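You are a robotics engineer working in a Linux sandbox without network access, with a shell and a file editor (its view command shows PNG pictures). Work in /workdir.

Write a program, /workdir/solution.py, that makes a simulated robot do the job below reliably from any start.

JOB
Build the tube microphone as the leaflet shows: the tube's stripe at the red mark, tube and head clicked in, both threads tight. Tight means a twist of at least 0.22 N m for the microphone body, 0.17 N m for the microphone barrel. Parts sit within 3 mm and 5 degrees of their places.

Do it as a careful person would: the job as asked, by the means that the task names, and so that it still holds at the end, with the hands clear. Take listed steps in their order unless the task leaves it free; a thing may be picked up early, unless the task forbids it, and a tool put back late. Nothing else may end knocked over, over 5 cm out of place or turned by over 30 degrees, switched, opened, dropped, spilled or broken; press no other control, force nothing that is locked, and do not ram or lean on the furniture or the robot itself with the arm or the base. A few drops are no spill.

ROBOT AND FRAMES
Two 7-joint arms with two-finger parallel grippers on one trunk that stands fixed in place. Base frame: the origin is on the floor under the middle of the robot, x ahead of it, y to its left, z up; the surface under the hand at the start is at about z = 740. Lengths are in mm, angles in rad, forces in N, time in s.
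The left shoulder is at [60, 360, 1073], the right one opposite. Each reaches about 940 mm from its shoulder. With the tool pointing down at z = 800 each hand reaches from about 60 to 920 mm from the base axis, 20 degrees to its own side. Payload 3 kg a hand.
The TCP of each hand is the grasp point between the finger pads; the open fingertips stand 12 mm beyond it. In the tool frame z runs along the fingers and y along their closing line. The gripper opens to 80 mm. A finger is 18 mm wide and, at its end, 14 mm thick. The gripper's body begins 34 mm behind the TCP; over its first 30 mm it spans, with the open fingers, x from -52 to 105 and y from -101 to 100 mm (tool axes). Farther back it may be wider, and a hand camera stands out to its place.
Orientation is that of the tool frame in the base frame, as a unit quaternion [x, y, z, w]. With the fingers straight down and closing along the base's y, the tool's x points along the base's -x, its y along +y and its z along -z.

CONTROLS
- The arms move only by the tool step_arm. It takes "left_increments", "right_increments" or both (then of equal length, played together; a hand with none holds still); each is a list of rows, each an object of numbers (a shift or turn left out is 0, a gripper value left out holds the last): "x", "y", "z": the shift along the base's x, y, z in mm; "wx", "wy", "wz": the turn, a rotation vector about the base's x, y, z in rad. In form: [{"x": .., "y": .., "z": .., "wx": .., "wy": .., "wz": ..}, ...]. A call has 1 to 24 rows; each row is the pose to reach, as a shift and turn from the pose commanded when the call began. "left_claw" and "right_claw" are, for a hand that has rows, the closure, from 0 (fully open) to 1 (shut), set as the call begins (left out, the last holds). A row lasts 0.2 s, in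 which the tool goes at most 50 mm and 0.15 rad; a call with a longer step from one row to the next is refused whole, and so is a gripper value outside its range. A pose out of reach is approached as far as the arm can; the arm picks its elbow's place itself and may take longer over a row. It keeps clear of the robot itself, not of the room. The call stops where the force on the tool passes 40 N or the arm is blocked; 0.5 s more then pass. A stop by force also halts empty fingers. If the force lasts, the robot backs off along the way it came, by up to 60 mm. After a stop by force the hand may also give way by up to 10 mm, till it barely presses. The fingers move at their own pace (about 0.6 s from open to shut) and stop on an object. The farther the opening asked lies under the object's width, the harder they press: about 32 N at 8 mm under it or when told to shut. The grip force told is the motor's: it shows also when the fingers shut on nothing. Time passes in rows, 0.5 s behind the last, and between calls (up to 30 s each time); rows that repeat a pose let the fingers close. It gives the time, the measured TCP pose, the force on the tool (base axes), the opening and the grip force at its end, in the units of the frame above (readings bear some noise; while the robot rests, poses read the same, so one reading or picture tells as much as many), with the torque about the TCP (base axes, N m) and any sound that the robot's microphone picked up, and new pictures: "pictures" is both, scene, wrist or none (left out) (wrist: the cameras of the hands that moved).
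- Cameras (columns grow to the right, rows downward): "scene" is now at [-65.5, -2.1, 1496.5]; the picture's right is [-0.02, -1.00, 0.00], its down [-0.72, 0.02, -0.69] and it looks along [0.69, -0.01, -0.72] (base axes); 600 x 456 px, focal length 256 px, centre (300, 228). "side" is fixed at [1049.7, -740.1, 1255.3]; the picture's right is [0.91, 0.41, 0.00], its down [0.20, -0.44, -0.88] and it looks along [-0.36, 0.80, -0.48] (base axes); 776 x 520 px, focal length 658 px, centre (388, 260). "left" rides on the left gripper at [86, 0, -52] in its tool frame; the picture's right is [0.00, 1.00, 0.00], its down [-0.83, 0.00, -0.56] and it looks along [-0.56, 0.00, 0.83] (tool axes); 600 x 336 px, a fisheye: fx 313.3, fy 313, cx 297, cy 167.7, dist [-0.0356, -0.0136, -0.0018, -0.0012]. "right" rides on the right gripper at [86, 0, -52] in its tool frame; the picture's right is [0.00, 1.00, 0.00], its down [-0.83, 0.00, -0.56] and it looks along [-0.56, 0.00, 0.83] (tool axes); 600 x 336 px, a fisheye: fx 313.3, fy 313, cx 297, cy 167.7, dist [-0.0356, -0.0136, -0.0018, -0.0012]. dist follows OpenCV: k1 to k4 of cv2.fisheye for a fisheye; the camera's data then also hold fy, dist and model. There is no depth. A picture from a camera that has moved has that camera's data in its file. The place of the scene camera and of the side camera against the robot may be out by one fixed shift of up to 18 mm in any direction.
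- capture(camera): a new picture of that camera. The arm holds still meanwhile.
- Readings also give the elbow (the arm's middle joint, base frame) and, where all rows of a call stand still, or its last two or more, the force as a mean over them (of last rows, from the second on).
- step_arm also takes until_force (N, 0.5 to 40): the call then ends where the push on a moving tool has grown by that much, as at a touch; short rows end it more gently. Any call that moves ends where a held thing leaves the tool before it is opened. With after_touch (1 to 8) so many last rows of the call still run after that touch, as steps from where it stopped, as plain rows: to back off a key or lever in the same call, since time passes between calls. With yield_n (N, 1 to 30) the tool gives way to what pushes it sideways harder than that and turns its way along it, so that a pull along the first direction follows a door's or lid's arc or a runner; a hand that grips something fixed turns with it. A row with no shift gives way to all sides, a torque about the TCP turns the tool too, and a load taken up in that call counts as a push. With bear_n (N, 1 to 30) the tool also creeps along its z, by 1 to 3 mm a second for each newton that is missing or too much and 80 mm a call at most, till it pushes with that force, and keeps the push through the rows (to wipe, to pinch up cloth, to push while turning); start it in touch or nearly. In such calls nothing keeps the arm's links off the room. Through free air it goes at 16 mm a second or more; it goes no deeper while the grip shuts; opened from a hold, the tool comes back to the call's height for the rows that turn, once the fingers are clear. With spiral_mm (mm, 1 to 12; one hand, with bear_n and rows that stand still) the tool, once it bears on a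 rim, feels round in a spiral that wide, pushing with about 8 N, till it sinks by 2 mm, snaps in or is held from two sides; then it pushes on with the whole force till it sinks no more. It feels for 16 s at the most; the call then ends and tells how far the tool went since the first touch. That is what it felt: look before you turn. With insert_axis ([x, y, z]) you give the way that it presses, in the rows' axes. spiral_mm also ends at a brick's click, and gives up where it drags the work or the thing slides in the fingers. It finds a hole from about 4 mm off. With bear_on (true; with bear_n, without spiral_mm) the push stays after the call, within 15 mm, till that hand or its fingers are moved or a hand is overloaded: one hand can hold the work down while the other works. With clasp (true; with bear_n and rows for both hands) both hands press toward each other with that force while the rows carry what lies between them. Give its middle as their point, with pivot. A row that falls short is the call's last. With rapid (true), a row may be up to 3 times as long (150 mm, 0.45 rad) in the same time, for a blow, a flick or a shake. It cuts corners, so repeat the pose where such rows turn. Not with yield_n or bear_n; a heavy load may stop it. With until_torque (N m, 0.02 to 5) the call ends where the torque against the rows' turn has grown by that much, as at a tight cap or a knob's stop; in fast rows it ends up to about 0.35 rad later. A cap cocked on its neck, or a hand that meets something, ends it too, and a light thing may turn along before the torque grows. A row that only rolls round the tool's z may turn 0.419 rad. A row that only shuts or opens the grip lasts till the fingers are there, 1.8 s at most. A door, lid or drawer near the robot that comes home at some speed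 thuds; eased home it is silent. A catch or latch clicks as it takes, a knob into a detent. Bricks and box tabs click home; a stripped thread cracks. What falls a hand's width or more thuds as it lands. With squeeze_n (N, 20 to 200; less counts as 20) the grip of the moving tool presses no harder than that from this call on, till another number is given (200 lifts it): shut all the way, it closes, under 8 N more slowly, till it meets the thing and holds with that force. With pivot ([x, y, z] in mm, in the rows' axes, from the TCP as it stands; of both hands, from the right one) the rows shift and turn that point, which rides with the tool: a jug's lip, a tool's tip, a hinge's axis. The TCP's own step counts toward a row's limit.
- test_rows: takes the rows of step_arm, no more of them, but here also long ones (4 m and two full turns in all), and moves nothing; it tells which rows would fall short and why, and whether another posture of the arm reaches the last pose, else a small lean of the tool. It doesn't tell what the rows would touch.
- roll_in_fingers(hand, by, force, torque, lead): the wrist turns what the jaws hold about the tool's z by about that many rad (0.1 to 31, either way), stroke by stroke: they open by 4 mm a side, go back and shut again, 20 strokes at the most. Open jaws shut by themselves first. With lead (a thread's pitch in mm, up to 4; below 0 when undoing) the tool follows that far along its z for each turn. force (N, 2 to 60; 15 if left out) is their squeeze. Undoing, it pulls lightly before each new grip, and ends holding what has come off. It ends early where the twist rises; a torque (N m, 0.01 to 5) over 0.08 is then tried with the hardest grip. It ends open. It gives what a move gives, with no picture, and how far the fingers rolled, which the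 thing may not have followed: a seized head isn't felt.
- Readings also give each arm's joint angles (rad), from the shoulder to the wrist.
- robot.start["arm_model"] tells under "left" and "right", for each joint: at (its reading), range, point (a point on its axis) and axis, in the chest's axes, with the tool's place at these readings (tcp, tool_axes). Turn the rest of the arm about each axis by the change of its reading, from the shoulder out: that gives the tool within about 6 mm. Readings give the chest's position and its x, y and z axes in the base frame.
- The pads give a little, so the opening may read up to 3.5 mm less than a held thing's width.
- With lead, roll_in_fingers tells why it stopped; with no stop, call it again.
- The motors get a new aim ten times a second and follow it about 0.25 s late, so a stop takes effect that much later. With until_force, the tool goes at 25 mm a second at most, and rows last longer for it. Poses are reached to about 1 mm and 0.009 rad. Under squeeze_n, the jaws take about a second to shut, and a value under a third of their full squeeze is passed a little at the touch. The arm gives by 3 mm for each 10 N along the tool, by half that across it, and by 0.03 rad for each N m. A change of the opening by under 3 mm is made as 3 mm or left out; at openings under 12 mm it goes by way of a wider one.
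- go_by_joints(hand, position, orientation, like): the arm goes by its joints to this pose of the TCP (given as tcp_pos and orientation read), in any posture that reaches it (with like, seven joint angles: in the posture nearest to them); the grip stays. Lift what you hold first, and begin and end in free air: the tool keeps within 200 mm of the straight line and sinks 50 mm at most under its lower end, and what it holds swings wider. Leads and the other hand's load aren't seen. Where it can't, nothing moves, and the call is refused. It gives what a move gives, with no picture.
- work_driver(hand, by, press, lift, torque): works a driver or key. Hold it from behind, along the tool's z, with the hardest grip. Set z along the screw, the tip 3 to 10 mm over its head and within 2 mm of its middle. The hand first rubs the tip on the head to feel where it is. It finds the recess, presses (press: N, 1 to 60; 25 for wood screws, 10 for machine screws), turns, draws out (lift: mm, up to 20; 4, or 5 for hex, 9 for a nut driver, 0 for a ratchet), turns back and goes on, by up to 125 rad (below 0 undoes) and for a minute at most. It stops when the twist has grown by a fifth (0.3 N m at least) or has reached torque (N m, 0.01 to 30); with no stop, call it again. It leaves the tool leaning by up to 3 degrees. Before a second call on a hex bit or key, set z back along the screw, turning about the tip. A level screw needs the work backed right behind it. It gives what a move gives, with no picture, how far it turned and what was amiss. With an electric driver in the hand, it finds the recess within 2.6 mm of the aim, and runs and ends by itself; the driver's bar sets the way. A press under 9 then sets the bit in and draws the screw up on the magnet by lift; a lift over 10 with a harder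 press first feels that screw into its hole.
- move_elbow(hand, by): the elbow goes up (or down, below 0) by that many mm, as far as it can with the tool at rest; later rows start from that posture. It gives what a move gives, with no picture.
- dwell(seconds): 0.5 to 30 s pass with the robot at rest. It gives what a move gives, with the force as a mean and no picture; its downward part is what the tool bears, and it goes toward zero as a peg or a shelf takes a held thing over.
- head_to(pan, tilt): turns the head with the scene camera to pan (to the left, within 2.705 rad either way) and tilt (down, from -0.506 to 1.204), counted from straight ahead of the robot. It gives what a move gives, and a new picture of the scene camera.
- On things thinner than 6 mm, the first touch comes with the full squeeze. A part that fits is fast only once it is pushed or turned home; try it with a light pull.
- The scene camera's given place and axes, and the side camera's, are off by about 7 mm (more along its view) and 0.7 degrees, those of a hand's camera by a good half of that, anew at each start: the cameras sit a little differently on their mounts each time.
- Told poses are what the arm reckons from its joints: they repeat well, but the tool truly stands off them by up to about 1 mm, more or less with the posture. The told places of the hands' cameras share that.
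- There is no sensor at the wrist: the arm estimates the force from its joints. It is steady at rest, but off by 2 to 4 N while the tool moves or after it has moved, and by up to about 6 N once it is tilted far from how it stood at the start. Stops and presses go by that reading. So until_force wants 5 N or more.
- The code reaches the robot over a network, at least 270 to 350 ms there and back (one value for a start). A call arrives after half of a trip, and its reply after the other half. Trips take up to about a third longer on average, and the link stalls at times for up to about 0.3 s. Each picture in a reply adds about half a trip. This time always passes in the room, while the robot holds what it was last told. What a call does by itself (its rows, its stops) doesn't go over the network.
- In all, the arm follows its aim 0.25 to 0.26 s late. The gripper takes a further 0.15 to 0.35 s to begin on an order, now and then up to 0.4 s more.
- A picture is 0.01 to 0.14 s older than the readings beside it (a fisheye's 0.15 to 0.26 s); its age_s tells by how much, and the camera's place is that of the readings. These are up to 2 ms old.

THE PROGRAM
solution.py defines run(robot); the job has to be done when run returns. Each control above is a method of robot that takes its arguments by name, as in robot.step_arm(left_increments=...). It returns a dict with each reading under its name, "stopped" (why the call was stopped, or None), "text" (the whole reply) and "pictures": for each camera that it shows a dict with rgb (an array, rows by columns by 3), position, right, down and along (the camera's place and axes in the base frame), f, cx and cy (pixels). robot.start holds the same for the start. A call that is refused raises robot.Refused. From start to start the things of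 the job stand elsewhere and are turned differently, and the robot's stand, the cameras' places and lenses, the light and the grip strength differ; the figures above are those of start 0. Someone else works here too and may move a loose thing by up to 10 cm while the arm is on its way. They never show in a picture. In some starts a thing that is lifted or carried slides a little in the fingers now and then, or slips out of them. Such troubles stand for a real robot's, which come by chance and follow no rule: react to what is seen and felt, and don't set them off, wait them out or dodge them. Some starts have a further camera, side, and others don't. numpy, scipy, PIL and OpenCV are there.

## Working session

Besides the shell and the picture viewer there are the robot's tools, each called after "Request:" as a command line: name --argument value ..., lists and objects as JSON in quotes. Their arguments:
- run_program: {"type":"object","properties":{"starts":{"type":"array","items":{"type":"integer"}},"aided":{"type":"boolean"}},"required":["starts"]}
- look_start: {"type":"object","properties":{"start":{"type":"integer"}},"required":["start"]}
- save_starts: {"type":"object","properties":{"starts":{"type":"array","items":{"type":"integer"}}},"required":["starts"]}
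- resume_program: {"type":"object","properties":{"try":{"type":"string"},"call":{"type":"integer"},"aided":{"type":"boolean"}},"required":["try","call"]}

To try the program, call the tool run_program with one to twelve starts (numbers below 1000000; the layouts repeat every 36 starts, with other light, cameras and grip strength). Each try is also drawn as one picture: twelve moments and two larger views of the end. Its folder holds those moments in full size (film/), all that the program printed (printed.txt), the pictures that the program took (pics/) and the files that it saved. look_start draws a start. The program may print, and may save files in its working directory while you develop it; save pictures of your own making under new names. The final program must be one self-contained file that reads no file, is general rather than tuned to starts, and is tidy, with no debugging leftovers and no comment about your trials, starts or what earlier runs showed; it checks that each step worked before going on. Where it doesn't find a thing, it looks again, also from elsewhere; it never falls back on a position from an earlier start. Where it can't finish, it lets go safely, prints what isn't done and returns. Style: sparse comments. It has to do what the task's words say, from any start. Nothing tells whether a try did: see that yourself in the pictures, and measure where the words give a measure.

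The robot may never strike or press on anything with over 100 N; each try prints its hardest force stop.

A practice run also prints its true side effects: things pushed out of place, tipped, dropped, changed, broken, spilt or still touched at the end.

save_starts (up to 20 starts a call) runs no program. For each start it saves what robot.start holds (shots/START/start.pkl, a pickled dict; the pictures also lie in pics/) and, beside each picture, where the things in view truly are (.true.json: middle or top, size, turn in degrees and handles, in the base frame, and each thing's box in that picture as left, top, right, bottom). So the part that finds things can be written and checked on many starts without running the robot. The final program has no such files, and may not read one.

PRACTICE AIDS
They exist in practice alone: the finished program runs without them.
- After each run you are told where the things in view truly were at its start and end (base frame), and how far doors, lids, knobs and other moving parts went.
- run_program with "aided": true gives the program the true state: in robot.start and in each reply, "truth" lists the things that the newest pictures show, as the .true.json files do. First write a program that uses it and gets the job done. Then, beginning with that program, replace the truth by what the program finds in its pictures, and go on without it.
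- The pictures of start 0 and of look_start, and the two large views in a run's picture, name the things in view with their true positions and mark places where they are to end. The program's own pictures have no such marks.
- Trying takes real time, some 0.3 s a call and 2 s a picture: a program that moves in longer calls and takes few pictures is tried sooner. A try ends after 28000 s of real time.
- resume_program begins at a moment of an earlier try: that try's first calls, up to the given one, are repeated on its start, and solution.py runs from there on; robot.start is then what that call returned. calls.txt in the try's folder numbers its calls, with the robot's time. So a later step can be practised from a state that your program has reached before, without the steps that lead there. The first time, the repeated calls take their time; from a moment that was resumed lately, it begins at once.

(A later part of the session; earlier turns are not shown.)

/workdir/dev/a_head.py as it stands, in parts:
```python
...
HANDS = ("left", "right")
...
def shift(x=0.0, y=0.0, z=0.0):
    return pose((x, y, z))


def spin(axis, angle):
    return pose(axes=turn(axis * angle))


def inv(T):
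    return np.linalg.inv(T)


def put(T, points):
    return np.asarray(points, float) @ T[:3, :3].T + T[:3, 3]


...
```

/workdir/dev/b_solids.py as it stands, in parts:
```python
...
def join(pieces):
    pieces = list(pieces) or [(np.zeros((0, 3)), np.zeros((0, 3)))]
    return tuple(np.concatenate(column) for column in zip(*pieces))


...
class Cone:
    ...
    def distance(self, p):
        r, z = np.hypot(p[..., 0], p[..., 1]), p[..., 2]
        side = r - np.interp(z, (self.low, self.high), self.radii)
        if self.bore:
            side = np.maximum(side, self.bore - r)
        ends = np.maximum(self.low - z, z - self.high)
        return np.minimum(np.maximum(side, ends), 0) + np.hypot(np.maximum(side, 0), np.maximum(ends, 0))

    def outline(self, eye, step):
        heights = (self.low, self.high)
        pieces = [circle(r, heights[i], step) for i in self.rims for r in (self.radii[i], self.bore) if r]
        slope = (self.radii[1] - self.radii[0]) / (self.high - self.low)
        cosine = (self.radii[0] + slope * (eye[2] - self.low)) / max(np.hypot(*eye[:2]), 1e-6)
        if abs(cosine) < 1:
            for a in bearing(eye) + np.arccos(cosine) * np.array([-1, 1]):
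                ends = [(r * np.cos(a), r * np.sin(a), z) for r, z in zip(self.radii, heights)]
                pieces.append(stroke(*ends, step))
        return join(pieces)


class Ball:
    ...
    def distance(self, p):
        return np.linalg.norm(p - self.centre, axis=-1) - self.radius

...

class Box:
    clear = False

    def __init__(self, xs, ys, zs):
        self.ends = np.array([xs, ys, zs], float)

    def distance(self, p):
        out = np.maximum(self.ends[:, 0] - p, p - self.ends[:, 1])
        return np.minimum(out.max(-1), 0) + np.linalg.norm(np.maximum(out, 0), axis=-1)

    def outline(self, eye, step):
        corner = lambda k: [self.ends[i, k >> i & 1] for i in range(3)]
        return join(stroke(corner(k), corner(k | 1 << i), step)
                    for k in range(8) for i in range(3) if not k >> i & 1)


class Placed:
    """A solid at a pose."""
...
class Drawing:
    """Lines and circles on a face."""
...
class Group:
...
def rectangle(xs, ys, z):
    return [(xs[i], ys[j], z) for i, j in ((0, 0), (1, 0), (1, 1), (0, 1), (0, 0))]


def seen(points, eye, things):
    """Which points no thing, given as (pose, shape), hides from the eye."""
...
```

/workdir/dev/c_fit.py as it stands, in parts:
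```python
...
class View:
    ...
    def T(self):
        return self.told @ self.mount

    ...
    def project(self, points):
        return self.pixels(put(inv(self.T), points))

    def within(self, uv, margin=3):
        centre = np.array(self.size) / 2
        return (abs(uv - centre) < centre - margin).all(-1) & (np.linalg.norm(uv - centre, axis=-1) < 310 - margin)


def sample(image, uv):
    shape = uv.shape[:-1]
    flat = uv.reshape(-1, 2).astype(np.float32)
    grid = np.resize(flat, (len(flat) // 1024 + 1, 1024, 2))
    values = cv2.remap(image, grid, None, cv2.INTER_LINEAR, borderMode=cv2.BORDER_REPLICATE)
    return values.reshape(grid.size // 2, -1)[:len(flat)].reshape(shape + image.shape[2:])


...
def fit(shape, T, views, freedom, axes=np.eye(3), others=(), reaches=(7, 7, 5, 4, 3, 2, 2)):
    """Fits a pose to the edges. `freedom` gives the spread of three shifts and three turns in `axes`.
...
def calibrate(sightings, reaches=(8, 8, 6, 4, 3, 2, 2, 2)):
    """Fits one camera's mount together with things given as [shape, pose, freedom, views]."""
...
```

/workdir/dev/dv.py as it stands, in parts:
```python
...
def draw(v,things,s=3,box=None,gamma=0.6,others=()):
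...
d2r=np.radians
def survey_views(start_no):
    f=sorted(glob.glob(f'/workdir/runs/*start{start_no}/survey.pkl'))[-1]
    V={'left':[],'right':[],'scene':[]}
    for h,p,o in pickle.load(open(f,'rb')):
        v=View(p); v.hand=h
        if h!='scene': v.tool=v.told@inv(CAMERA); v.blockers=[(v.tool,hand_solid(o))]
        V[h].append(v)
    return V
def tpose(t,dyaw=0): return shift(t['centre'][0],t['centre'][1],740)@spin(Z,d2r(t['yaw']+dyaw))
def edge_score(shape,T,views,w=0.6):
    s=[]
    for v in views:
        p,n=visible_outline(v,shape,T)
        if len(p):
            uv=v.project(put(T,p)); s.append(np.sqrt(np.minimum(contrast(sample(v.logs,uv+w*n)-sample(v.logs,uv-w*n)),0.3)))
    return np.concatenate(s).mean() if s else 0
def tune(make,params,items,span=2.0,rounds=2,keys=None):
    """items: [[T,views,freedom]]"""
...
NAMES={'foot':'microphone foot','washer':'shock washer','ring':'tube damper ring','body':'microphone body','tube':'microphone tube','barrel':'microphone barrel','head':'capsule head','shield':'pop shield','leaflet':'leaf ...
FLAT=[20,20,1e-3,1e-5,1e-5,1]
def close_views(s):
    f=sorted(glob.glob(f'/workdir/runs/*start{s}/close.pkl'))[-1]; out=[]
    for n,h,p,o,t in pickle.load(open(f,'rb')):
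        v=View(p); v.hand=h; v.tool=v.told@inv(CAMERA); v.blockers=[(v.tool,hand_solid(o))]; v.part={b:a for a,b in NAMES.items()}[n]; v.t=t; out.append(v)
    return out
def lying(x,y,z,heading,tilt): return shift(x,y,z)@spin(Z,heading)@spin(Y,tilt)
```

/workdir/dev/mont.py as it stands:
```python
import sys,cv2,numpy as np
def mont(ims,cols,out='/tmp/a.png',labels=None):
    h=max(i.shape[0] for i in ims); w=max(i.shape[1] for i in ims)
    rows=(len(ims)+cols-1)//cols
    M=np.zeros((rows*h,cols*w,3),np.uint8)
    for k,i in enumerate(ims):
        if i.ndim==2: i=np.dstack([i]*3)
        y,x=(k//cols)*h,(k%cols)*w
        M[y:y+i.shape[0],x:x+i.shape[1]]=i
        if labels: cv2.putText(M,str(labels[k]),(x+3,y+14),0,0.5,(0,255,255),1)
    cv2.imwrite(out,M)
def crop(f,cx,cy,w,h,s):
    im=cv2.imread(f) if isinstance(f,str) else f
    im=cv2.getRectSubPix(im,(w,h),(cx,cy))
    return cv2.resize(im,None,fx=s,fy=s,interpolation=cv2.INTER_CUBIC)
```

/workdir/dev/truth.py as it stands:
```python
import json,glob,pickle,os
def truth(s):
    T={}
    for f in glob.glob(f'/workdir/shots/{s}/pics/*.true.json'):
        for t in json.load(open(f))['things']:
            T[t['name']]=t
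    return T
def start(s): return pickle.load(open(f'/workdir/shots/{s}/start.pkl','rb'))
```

```bash
cd /workdir; python3 - <<'E'
import re
s=open('dev/b_solids.py').read()
s=s.replace('''    def outline(self, eye, step):
        return join(s.outline(eye, step) for s in self.solids)
''','''    def outline(self, eye, step):
        return join(s.outline(eye, step) for s in self.solids)


def painted(colour, solid):
    solid.colour = colour
    return solid
''')
open('dev/b_solids.py','w').write(s)
E
cat > dev/d_parts.py <<'E'


# ---------------------------------------------------------------- the parts
# Each has z along its axis as built.

STUD, SLOT = shift(-30, 0, 16), shift(54, 0, 36)
BOARD = shift(y=-96) @ spin(X, -np.pi / 6)
PIN_HOLES = [(8.75 * np.cos(a), 8.75 * np.sin(a), 48, 1.5) for a in (np.arange(8) + 0.5) * np.pi / 4]
SHAPES = {
    "foot": Group(painted("black", Box((-85, 85), (-55, 55), (0, 16))),
                  painted("steel", Placed(STUD, Cone(0, 29, 5, rims=(1,)))),
                  painted("steel", Placed(SLOT, Box((-9, 9), (-12.5, 12.5), (-20, 0)))),
                  Placed(SLOT, Drawing([rectangle((-2.6, 2.6), (-7.3, 7.3), 0)]))),
    "washer": Group(painted("black", Cone(0, 14, 21.5)), Drawing(circles=[(0, 0, 14, 5.5)])),
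    "body": Group(Cone(0, 26, 26), painted("brass", Cone(26, 32, 22.5)), painted("white", Cone(32, 48, 20, rims=(1,))),
                  Drawing([rectangle((11.4, 20), (-1.4, 1.4), 48)], PIN_HOLES)),
    "tube": Group(Cone(-14, 0, 3.8, rims=(0,)), painted("brown", Cone(0, 16, 16.3)),
                  painted("steel", Cone(16, 44, 13.5, rims=(), clear=True)), Dome(44, 13.5)),
    "ring": Group(painted("red", Cone(0, 12, 19.5, bore=13.5))),
    "barrel": Group(Cone(0, 4, 26.2, bore=22.5), painted("white", Cone(4, 82, 26.2, rims=(1,))),
                    Cone(82, 86, 26.2, rims=(1,)), painted("white", Cone(86, 94.5, 26.2, 23.5, rims=())),
                    Cone(94.5, 99, 23.5, 13, rims=()), Cone(99, 104, 12.1), Drawing(circles=[(0, 0, 104, 6.3)])),
    "head": Group(painted("steel", Ball(0, 24.6)), Cone(-5.2, 5.2, 25), painted("steel", Cone(-36.4, -21, 11.6)),
                  painted("brass", Cone(-46.4, -36.4, 5.9, rims=(0,)))),
    "shield": Group(painted("black", Placed(shift(z=180) @ spin(Y, np.pi / 2),
                                            Group(Cone(-5.2, 5.2, 39.7, bore=35), Cone(-1, 1, 35, rims=())))),
                    painted("black", Box((-6, 6), (-6, 6), (92, 125))), Cone(20, 140, 3.2, rims=()),
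                    painted("steel", Box((-9, 9), (-9, 9), (18, 20))), Box((-2, 2), (-6, 6), (0, 18))),
    "rack": Group(painted("wood", Box((-85, 85), (-25, 25), (0, 20))),
                  painted("steel", Box((-69, -51), (-9, 9), (20, 22))),
                  Drawing(circles=[(0, 0, 20, 6), (60, 0, 20, 10.3)])),
    "leaflet": Group(painted("white", Placed(BOARD, Box((-210, 210), (0, 3), (0, 304)))),
                     Box((-200, 200), (-90, 97), (0, 2))),
}
BULK={}; EXTENT={"foot":110,"washer":30,"body":60,"tube":60,"ring":30,"barrel":110,"head":50,"shield":230,"rack":110,"leaflet":360,"blob":60}; SLACK={"leaflet":10,"shield":12}
E
python3 - <<'E'
s=open('/workdir/dev/b_solids.py').read()
s=s.replace('''class Box:
''','''class Dome(Ball):
    def outline(self, eye, step):
        points, tangents = super().outline(eye, step)
        upper = points[:, 2] > self.centre[2]
        return points[upper], tangents[upper]


class Box:
''')
open('/workdir/dev/b_solids.py','w').write(s)
E
cat > /tmp/cal3.py <<'E'
exec(open('/workdir/dev/dv.py').read())
import inspect
mounts=pickle.load(open('dev/mounts.pkl','rb'))
def foot(h=16,sx=-30,sr=5,sh=45,x0=43,x1=63,w=12.5,kh=37,a=50.7,b=56,c=7.3,L=85,W=55):
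    return Group(Box((-L,L),(-W,W),(0,h)),Placed(shift(sx),Cone(h,sh,sr,rims=(1,))),Box((x0,x1),(-w,w),(h,kh)),Drawing([rectangle((a,b),(-c,c),kh)]))
def body(h1=26,r1=26,h2=32,r2=22.5,r3=20,H=48):
    return Group(Cone(0,h1,r1),Cone(h1,h2,r2),Cone(h2,H,r3,rims=(1,)),Drawing([rectangle((11.4,20),(-1.4,1.4),H)],PIN_HOLES))
def rack(x0=-85,x1=85,w=25,h=20,r0=6,r1=10.3,p=60,q=0):
    return Group(Box((x0,x1),(-w,w),(0,h)),Drawing(circles=[(q,0,h,r0),(p,0,h,r1)]))
P={f:{k:p.default for k,p in inspect.signature(f).parameters.items()} for f in (foot,body,rack)}
items={f:[] for f in P}
for s in (42,43,49):
    C=close_views(s)
    for v in C: v.mount=mounts[s,v.hand]
    for f in P:
        n=f.__name__; m=n if n!='rack' else 'shield'; vs=[v for v in C if v.part==m]
        if not vs: continue
        t=vs[0].t[NAMES[m]]; sh=f(**P[f]); T=tpose(t,-90*(n=='body'))
        if n=='rack': T=T@shift(-60)@spin(Z,np.pi)
        fr=FLAT if n!='rack' else [1,1,1e-3,1e-5,1e-5,.01]
        T0=T; T,share=fit(sh,T,vs,fr,reaches=(5,4,3,2,2)); print(s,n,share,T[:3,3]-T0[:3,3])
        items[f].append([T,vs,fr])
for f in P:
    P[f]=tune(f,P[f],items[f],2.5,2); print(P[f])
ims=[draw(items[f][k][1][j],[(items[f][k][0],f(**P[f]))],*((1.5,330) if f in (foot,rack) else (3,165))) for f,k,j in [(foot,0,1),(foot,1,2),(body,0,2),(body,1,2),(body,2,0),(body,0,3),(rack,0,3),(rack,1,0)]]
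mont(ims,4)
E
time python3 /tmp/cal3.py
```

```text
42 foot 0.5344285214959804 [ 0.43 -0.44 -0.  ]
42 body 0.5046645935139937 [-0.02 -0.55  0.  ]
42 rack 0.4793814432989691 [ 0.11  0.83 -0.  ]
43 foot 0.5944248135060856 [ 0.19  0.3  -0.  ]
43 body 0.4382600561272217 [ 0.2   0.53 -0.  ]
43 rack 0.660574412532637 [ 1.5  -0.87 -0.  ]
49 foot 0.5767979761474521 [ 0.68 -0.47  0.  ]
49 body 0.47821969696969696 [ 0.39  0.01 -0.  ]
49 rack 0.5274261603375527 [-0.21  1.48  0.  ]
{'h': 16.21, 'sx': -30.36, 'sr': 4.94, 'sh': 44.22, 'x0': 43.71, 'x1': 61.34, 'w': 13.03, 'kh': 38.11, 'a': 49.25, 'b': 55.44, 'c': 7.24, 'L': 85.05, 'W': 54.64}
{'h1': 25.61, 'r1': 26.27, 'h2': 28.67, 'r2': 22.67, 'r3': 19.96, 'H': 47.72}
{'x0': -84.61, 'x1': 86.51, 'w': 25.36, 'h': 19.41, 'r0': 6.21, 'r1': 9.07, 'p': 63.22, 'q': 1.41}
real	1m40.009s
user	1m40.033s
sys	0m0.156s
```

View /tmp/a.png

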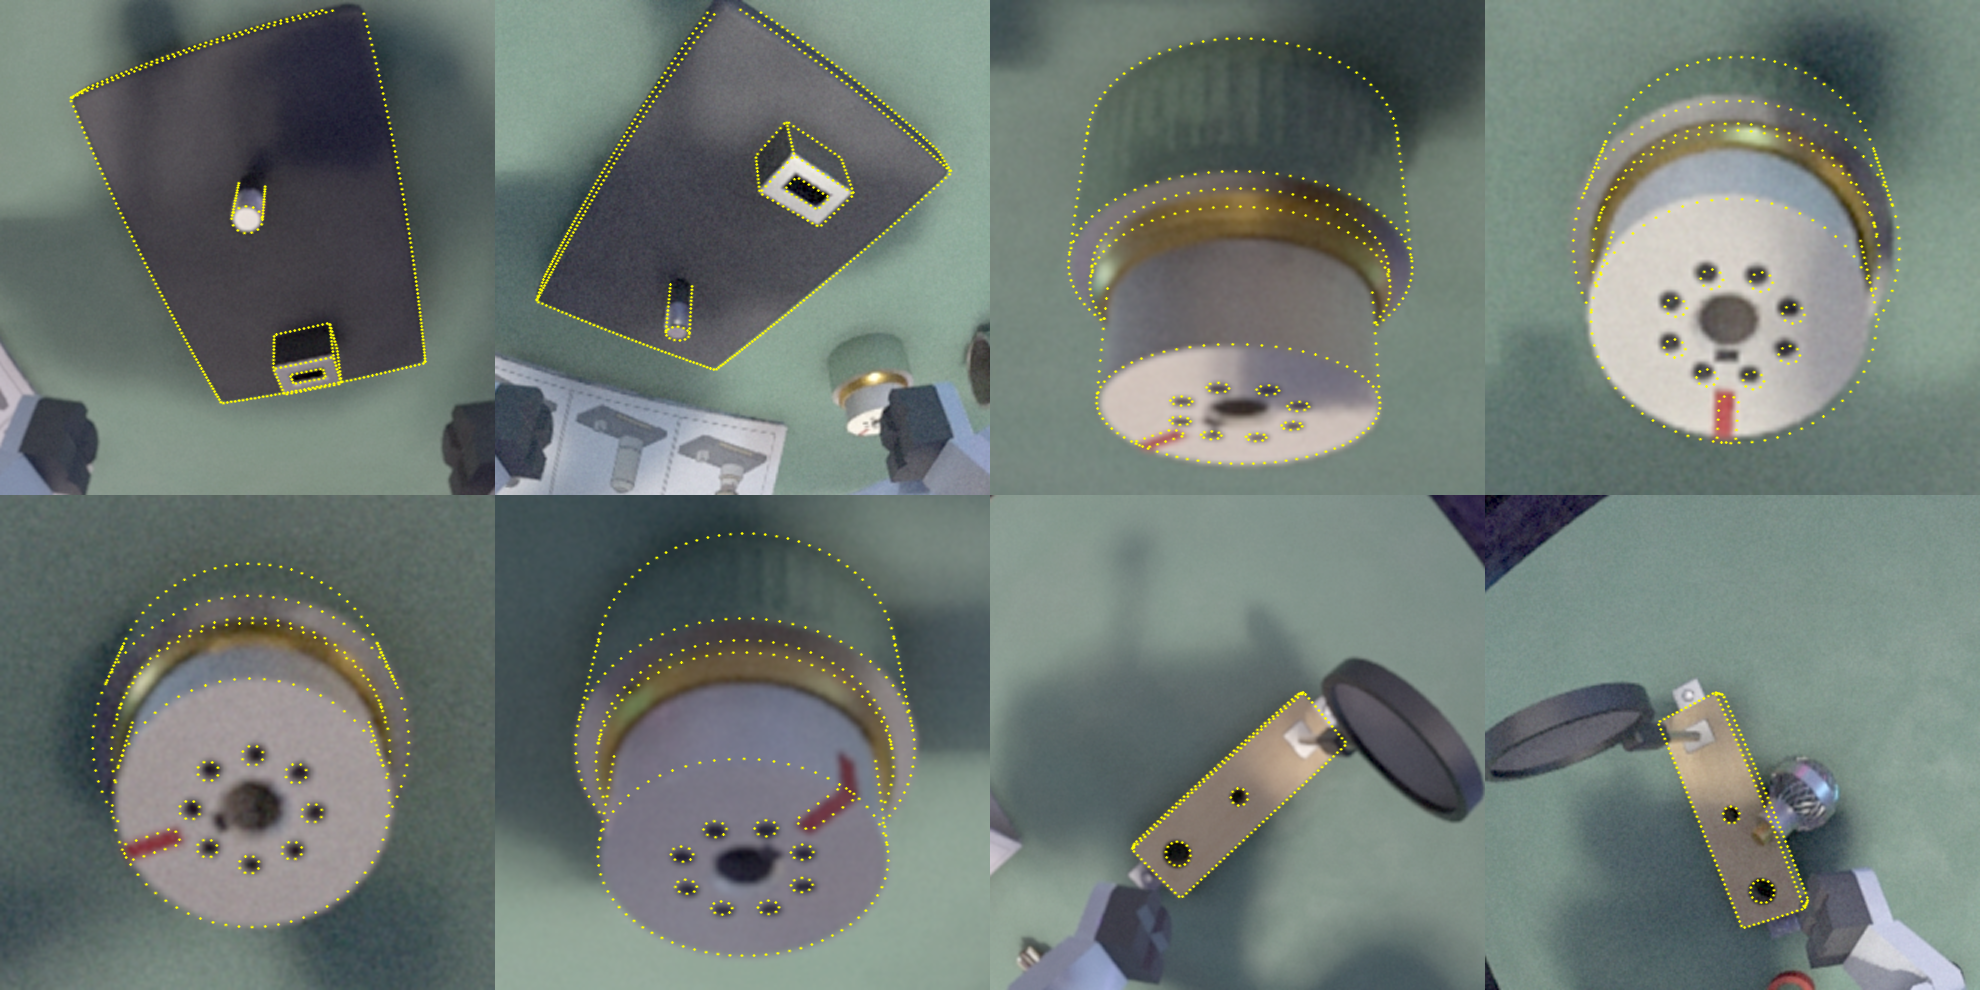

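```bash
cd /workdir; python3 - <<'E'
s=open('/workdir/dev/d_parts.py').read()
s=s.replace('shift(54, 0, 36)','shift(52.3, 0, 38)').replace('Cone(0, 29, 5,','Cone(0, 28, 5,').replace('Box((-9, 9), (-12.5, 12.5), (-20, 0))','Box((-9, 9), (-13, 13), (-22, 0))').replace('rectangle((-2.6, 2.6), (-7.3, 7.3), 0)','rectangle((-3, 3), (-7.2, 7.2), 0)')
s=s.replace('Cone(26, 32, 22.5)), painted("white", Cone(32, 48, 20, rims=(1,)))','Cone(26, 34, 22.5, rims=(0,))), painted("white", Cone(34, 48, 20))')
s=s.replace('(-69, -51), (-9, 9), (20, 22)','(-71, -53), (-9, 9), (20, 22)').replace('(60, 0, 20, 10.3)','(62, 0, 20, 9.5)')
open('/workdir/dev/d_parts.py','w').write(s)
E
cat >> dev/dv.py <<'E'
def true_poses(s,V):
    t=truth(s%36); P={}
    for n in('foot','washer','ring','leaflet'): P[n]=tpose(t[NAMES[n]])
    P['body']=tpose(t[NAMES['body']],-90); P['shield']=tpose(t[NAMES['shield']])@shift(z=2); P['rack']=P['shield']@shift(-62,0,-2)@spin(Z,np.pi)
    for n,mid,dy in(('tube',22,-61),('barrel',52,180),('head',-11,180)):
        k=t[NAMES[n]]; hs=[d2r(k['yaw']+dy)] if k['tilt'] in(90,96) else np.arange(0,6.28,.1)
        c=[lying(*k['centre'],h,d2r(k['tilt']))@shift(z=-mid) for h in hs]
        P[n]=max(c,key=lambda T:edge_score(SHAPES[n],T,V,1.)) if len(c)>1 else c[0]
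    return P
E
cat > /tmp/col.py <<'E'
exec(open('/workdir/dev/dv.py').read())
mounts=pickle.load(open('dev/mounts.pkl','rb'))
def body(h2=33): return Group(Cone(0,26,26),Cone(26,h2,22.5,rims=(0,)),Cone(h2,48,20))
it=[]
for s in (42,43,49):
    vs=[v for v in close_views(s) if v.part=='body']
    for v in vs: v.mount=mounts[s,v.hand]
    it.append([fit(SHAPES['body'],tpose(vs[0].t[NAMES['body']],-90),vs,FLAT)[0],vs,FLAT])
print(tune(body,{'h2':33},it,3,2))
ims=[]
for s in (36,37,41,48,42,43,47,49,53,61):
    V=survey_views(s)
    for h in HANDS:
        out=[]
        for v in V[h]:
            L=v.logs; g=L[...,1]-(L[...,0]+L[...,2])/2; m=g>np.percentile(g,60); lum=L[...,1][m]
            lit=L[m][lum>np.percentile(lum,50)]; c=np.median(lit,0); out+= [c[1],c[0]-c[1],c[2]-c[1]]
        print(s,h,np.array(out))
    ims.append(V['left'][1].picture['rgb'][...,::-1])
mont(ims,3)
E
python3 /tmp/col.py
```

```text
{'h2': 31.35}
36 left [ 4.85 -0.18 -0.11  5.02 -0.18 -0.12  4.96 -0.19 -0.12  4.95 -0.19 -0.11]
36 right [ 4.7  -0.18 -0.13  4.78 -0.18 -0.13  4.76 -0.2  -0.14  4.76 -0.2  -0.13]
37 left [ 4.78 -0.19 -0.1   4.9  -0.21 -0.13  4.9  -0.22 -0.13  4.79 -0.22 -0.12]
37 right [ 4.76 -0.2  -0.11  4.85 -0.21 -0.11  4.94 -0.21 -0.12  4.83 -0.21 -0.11]
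41 left [ 4.84 -0.19 -0.15  4.84 -0.18 -0.14  4.87 -0.18 -0.15  4.95 -0.18 -0.15]
41 right [ 5.02 -0.22 -0.11  5.03 -0.22 -0.12  5.03 -0.22 -0.12  5.02 -0.22 -0.12]
48 left [ 4.82 -0.21 -0.13  4.77 -0.21 -0.12  4.77 -0.2  -0.12  4.79 -0.19 -0.13]
48 right [ 4.82 -0.23 -0.12  4.96 -0.23 -0.13  4.86 -0.22 -0.12  4.84 -0.22 -0.12]
42 left [ 4.64 -0.18 -0.13  4.61 -0.18 -0.12  4.7  -0.17 -0.12  4.7  -0.17 -0.12]
42 right [ 4.84 -0.18 -0.12  4.82 -0.18 -0.13  4.91 -0.18 -0.13  5.   -0.17 -0.13]
43 left [ 4.9  -0.22 -0.11  4.88 -0.22 -0.12  4.87 -0.24 -0.12  4.86 -0.23 -0.12]
43 right [ 4.72 -0.21 -0.13  4.73 -0.21 -0.13  4.73 -0.22 -0.13  4.75 -0.21 -0.12]
47 left [ 4.84 -0.22 -0.13  4.86 -0.22 -0.13  4.85 -0.21 -0.13  4.85 -0.21 -0.13]
47 right [ 4.87 -0.25 -0.05  4.93 -0.25 -0.05  4.95 -0.24 -0.06  4.91 -0.24 -0.05]
49 left [ 4.8  -0.19 -0.12  4.87 -0.18 -0.12  4.84 -0.17 -0.11  4.82 -0.17 -0.11]
49 right [ 4.82 -0.22 -0.11  4.81 -0.22 -0.11  4.76 -0.21 -0.11  4.74 -0.2  -0.11]
53 left [ 4.78 -0.21 -0.1   4.84 -0.23 -0.11  4.84 -0.23 -0.11  4.85 -0.23 -0.1 ]
53 right [ 4.82 -0.21 -0.1   4.94 -0.21 -0.1   4.93 -0.21 -0.1   4.92 -0.21 -0.09]
61 left [ 4.86 -0.24 -0.13  4.85 -0.24 -0.12  4.89 -0.23 -0.13  4.9  -0.23 -0.13]
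61 right [ 4.9  -0.22 -0.16  4.95 -0.22 -0.16  4.95 -0.21 -0.16  5.03 -0.21 -0.16]
```

View /tmp/a.png

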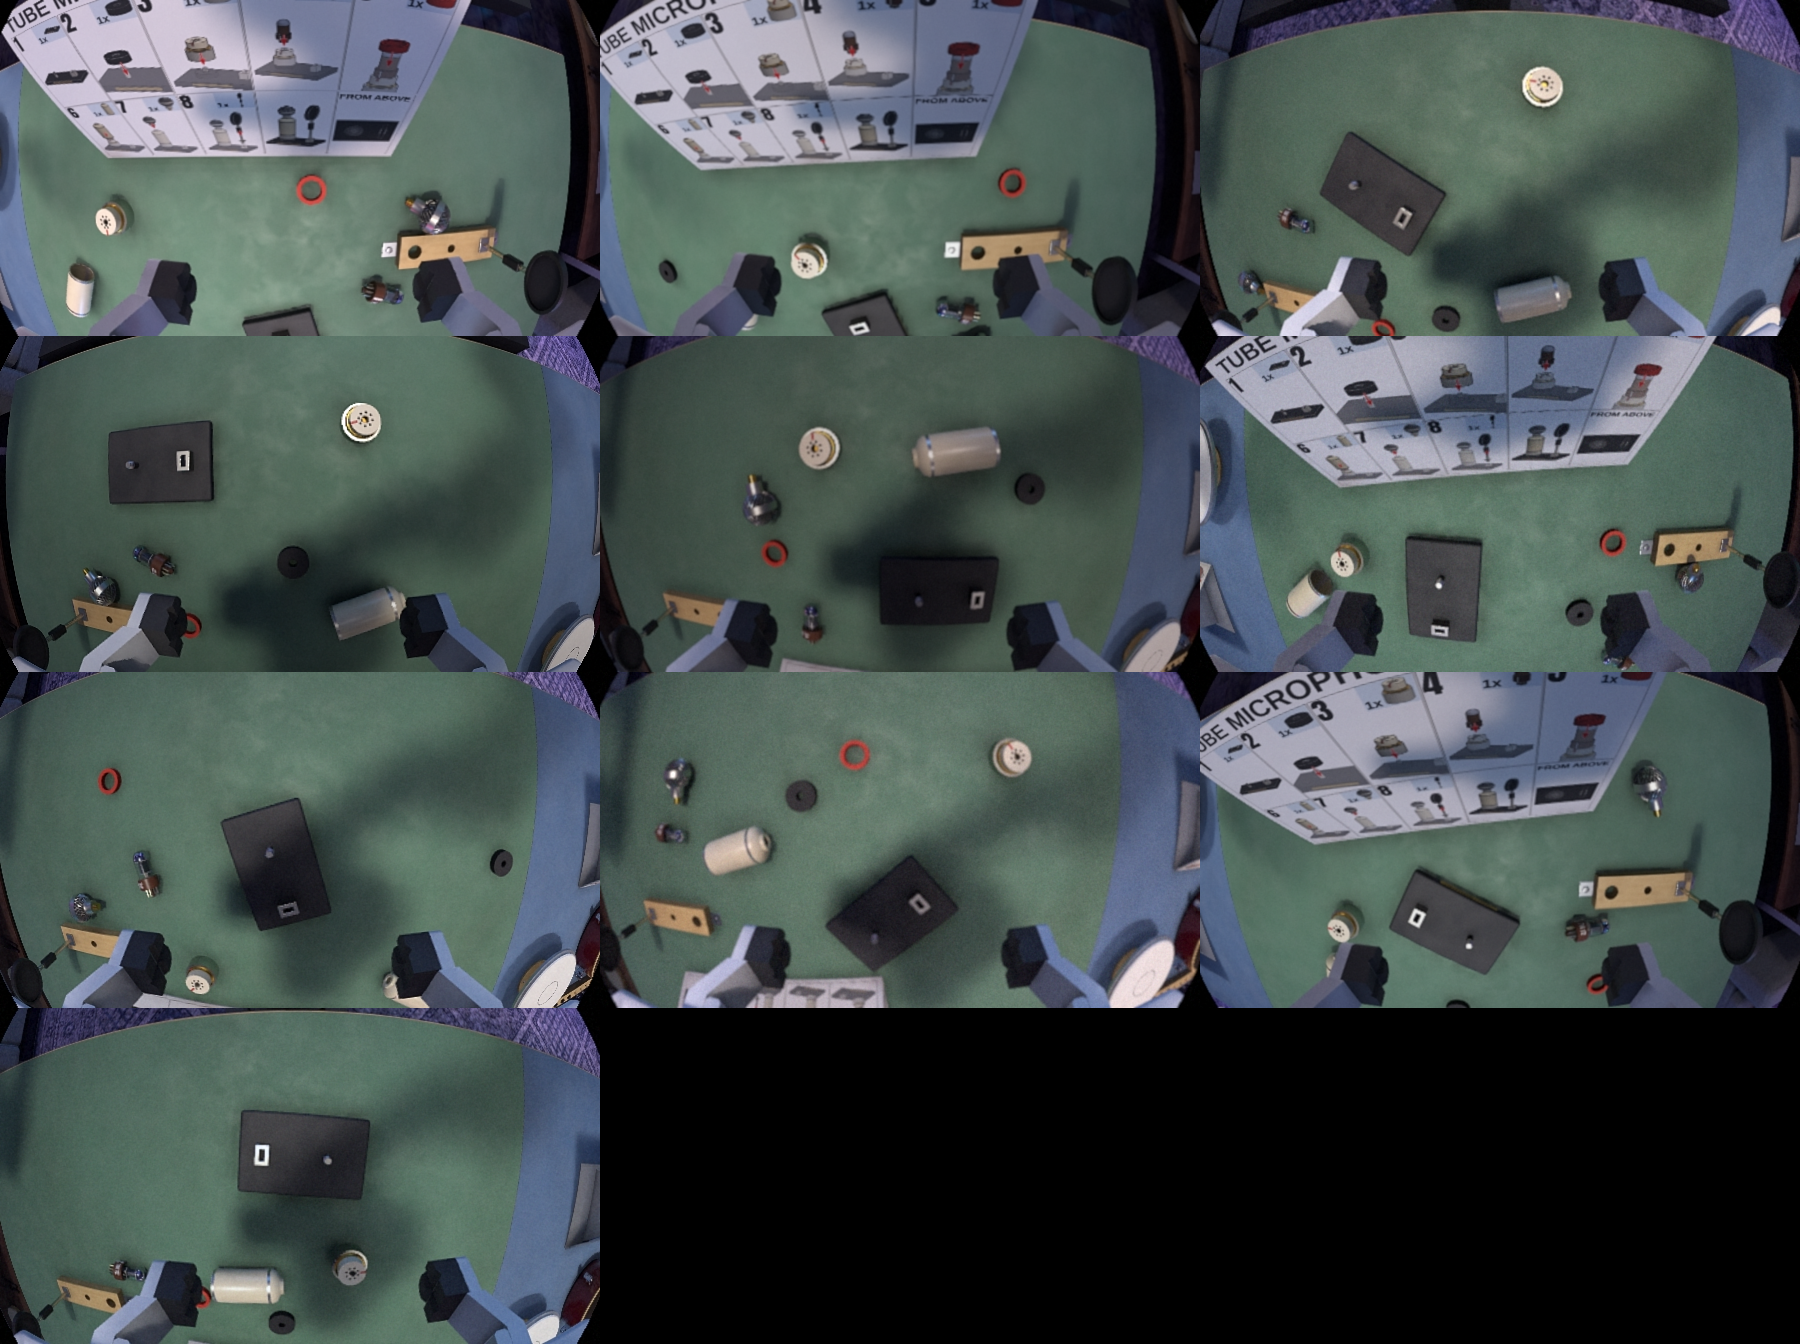

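```bash
cd /workdir; sed -i 's/Cone(26, 34, 22.5, rims=(0,))), painted("white", Cone(34, 48, 20))/Cone(26, 32, 22.5, rims=(0,))), painted("white", Cone(32, 48, 20))/' dev/d_parts.py
cat > /tmp/col.py <<'E'
exec(open('/workdir/dev/dv.py').read())
def stencil(shape, T, step):
    reach=260 if step>10 else 110
    span=np.arange(-reach,reach+1,step); heights=np.arange(270 if step>10 else 60,0,-1.)
    grid=np.stack(np.meshgrid(span,span,heights,indexing='ij'),-1)
    local=put(inv(T),grid)
    d=np.array([s.distance(local) for s in shape.solids])
    inside=d.min(0)<0.5
    top=inside.argmax(2); i,j=np.nonzero(inside.any(2))
    owner=d[:,i,j,top[i,j]].argmin(0); pts=grid[i,j,top[i,j]]
    out={}
    for k,s in enumerate(shape.solids):
        if hasattr(s,'colour'): out.setdefault(s.colour,[]).append(pts[owner==k])
    return {c:np.concatenate(p) for c,p in out.items()}
F={}
for s in (36,37,41,48,42,43,47,49):
    V=survey_views(s); P=true_poses(s,V['left']+V['right'])
    for h in HANDS:
        calibrate([[SHAPES[n],P[n],[1,1,.3,1e-5,1e-5,.01],V[h]] for n in('foot','washer','ring','body','barrel','rack')])
        L=np.concatenate([v.logs.reshape(-1,3) for v in V[h]]); g=L[:,1]-(L[:,0]+L[:,2])/2; cast=np.median(L[g>np.percentile(g,70)],0)
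        for v in V[h]: v.f=(v.logs-cast)@np.array([[1/3,1,0],[1/3,-1,-1],[1/3,0,1]],np.float32)
    for n,T in P.items():
        if n=='shield': continue
        base=shift(T[0,3],T[1,3],740)
        for c,p in stencil(SHAPES[n],inv(base)@T,{'leaflet':20,'foot':6,'rack':5}.get(n,3)).items():
            p=put(base,p-(0,0,1))
            for v in V['left']+V['right']:
                uv=v.project(p); ok=v.within(uv); ok[ok]=seen(p[ok]+(0,0,2),v.eye,v.blockers+[(P[k],SHAPES[k]) for k in P])
                if ok.any(): F.setdefault((c,n),[]).append(sample(v.f,uv[ok]))
    rnd=np.random.default_rng(s); p=np.c_[rnd.uniform(380,850,600),rnd.uniform(-330,330,600),np.full(600,741)]
    p=p[np.min([SHAPES[k].distance(put(inv(P[k]),p)) for k in P],0)>15]
    for v in V['left']+V['right']:
        uv=v.project(p); ok=v.within(uv); ok[ok]=seen(p[ok],v.eye,v.blockers+[(P[k],SHAPES[k]) for k in P])
        if ok.any(): F.setdefault(('mat',''),[]).append(sample(v.f,uv[ok]))
F={k:np.concatenate(v) for k,v in F.items()}
pickle.dump(F,open('/tmp/F.pkl','wb'))
ims=[];lab=[]
for k,f in sorted(F.items()):
    print(k,len(f),np.percentile(f,[10,50,90],axis=0).T.round(2).tolist())
    for (i,j,r) in ((1,2,[(-.3,1.2),(-.7,.7)]),(0,1,[(-1.6,1),(-.3,1.2)])):
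        H=np.histogram2d(f[:,j],f[:,i],60,r[::-1])[0]; im=cv2.resize((255*(H/H.max())**.4).astype('uint8')[::-1],None,fx=3,fy=3); im[0]=im[:,0]=128; ims.append(im); lab.append(' '.join(k))
mont(ims,8,labels=lab)
E
time python3 /tmp/col.py
```

```text
Traceback (most recent call last):
  File "/tmp/col.py", line 17, in <module>
    V=survey_views(s); P=true_poses(s,V['left']+V['right'])
                         ~~~~~~~~~~^^^^^^^^^^^^^^^^^^^^^^^^
  File "<string>", line 63, in true_poses
KeyError: 'leaflet'

real	0m6.770s
user	0m9.689s
sys	0m0.144s
```

View /tmp/a.png

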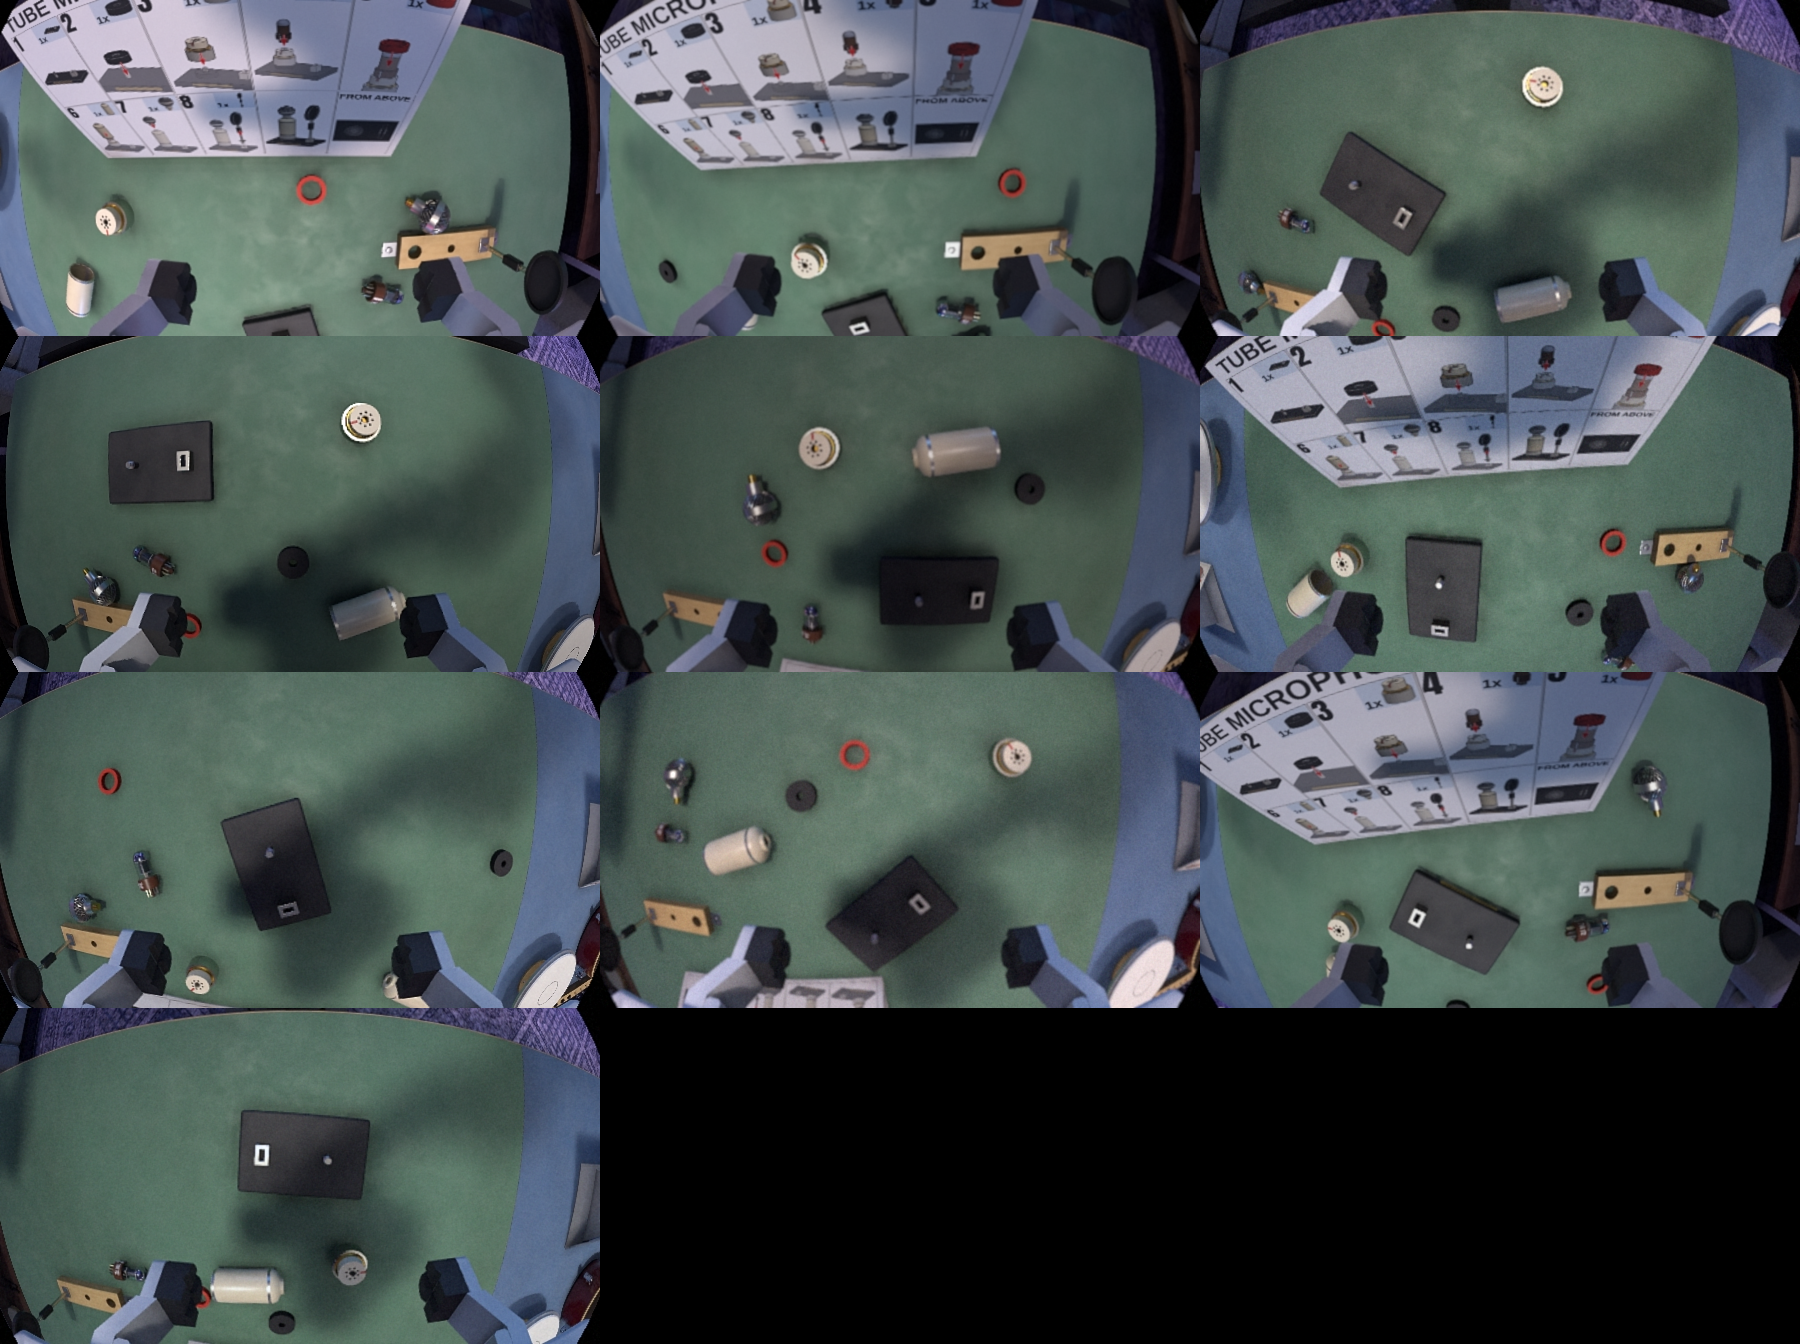

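```bash
cd /workdir; python3 - <<'E'
s=open('dev/dv.py').read()
s=s.replace("t=truth(s%36); P={}","t=full_truth(s); P={}").replace("for n in('foot','washer','ring','leaflet'): P[n]=tpose(t[NAMES[n]])","for n in('foot','washer','ring','leaflet'):\n        if NAMES[n] in t: P[n]=tpose(t[NAMES[n]])")
s+='''def full_truth(s):
    t=dict(truth(s%36))
    if glob.glob(f'/workdir/runs/*start{s}/close.pkl'):
        for k,x in pickle.load(open(sorted(glob.glob(f'/workdir/runs/*start{s}/close.pkl'))[-1],'rb'))[0][4].items(): t.setdefault(k,x)
    return t
'''
open('dev/dv.py','w').write(s)
E
python3 - <<'E'
exec(open('/workdir/dev/dv.py').read())
for s in range(36):
    m=[n for n in NAMES.values() if n not in truth(s)]
    if m: print(s,m)
E
time python3 /tmp/col.py
```

```text
5 ['leaflet']
18 ['leaflet']
34 ['leaflet']
('black', 'foot') 27581 [[-0.99, -0.46, -0.28], [0.18, 0.24, 0.25], [0.15, 0.18, 0.27]]
('black', 'washer') 10220 [[-1.11, -0.61, -0.45], [0.13, 0.23, 0.25], [0.1, 0.18, 0.26]]
('brass', 'body') 1042 [[-0.53, -0.15, 0.53], [0.2, 0.3, 0.39], [-0.26, -0.07, 0.08]]
('brass', 'head') 747 [[-0.74, -0.37, 0.05], [0.14, 0.27, 0.41], [-0.42, -0.2, 0.13]]
('brown', 'tube') 4115 [[-0.96, -0.46, -0.02], [0.11, 0.31, 0.53], [0.0, 0.1, 0.29]]
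('mat', '') 23998 [[-0.46, -0.01, 0.1], [-0.02, 0.0, 0.11], [-0.01, 0.01, 0.2]]
('red', 'ring') 4645 [[-1.01, -0.3, -0.04], [0.44, 0.97, 1.14], [0.01, 0.04, 0.22]]
('steel', 'foot') 928 [[-0.6, -0.01, 0.6], [0.21, 0.24, 0.26], [0.11, 0.16, 0.26]]
('steel', 'head') 9721 [[-0.83, -0.31, 0.06], [0.07, 0.19, 0.26], [0.09, 0.2, 0.33]]
('steel', 'rack') 495 [[-0.33, -0.15, 0.21], [0.24, 0.3, 0.37], [-0.01, 0.11, 0.21]]
('steel', 'tube') 5305 [[-1.03, -0.53, -0.11], [0.03, 0.15, 0.32], [0.04, 0.19, 0.36]]
('white', 'barrel') 29409 [[-0.19, 0.44, 0.61], [0.16, 0.26, 0.29], [0.01, 0.05, 0.29]]
('white', 'body') 7407 [[0.02, 0.51, 0.67], [0.22, 0.27, 0.3], [0.04, 0.06, 0.11]]
('white', 'leaflet') 3517 [[-0.17, 0.43, 0.6], [0.18, 0.24, 0.26], [0.17, 0.2, 0.27]]
('wood', 'rack') 22907 [[-0.42, 0.19, 0.35], [0.23, 0.38, 0.41], [-0.17, -0.13, 0.08]]
real	0m22.681s
user	0m33.455s
sys	0m0.172s
```

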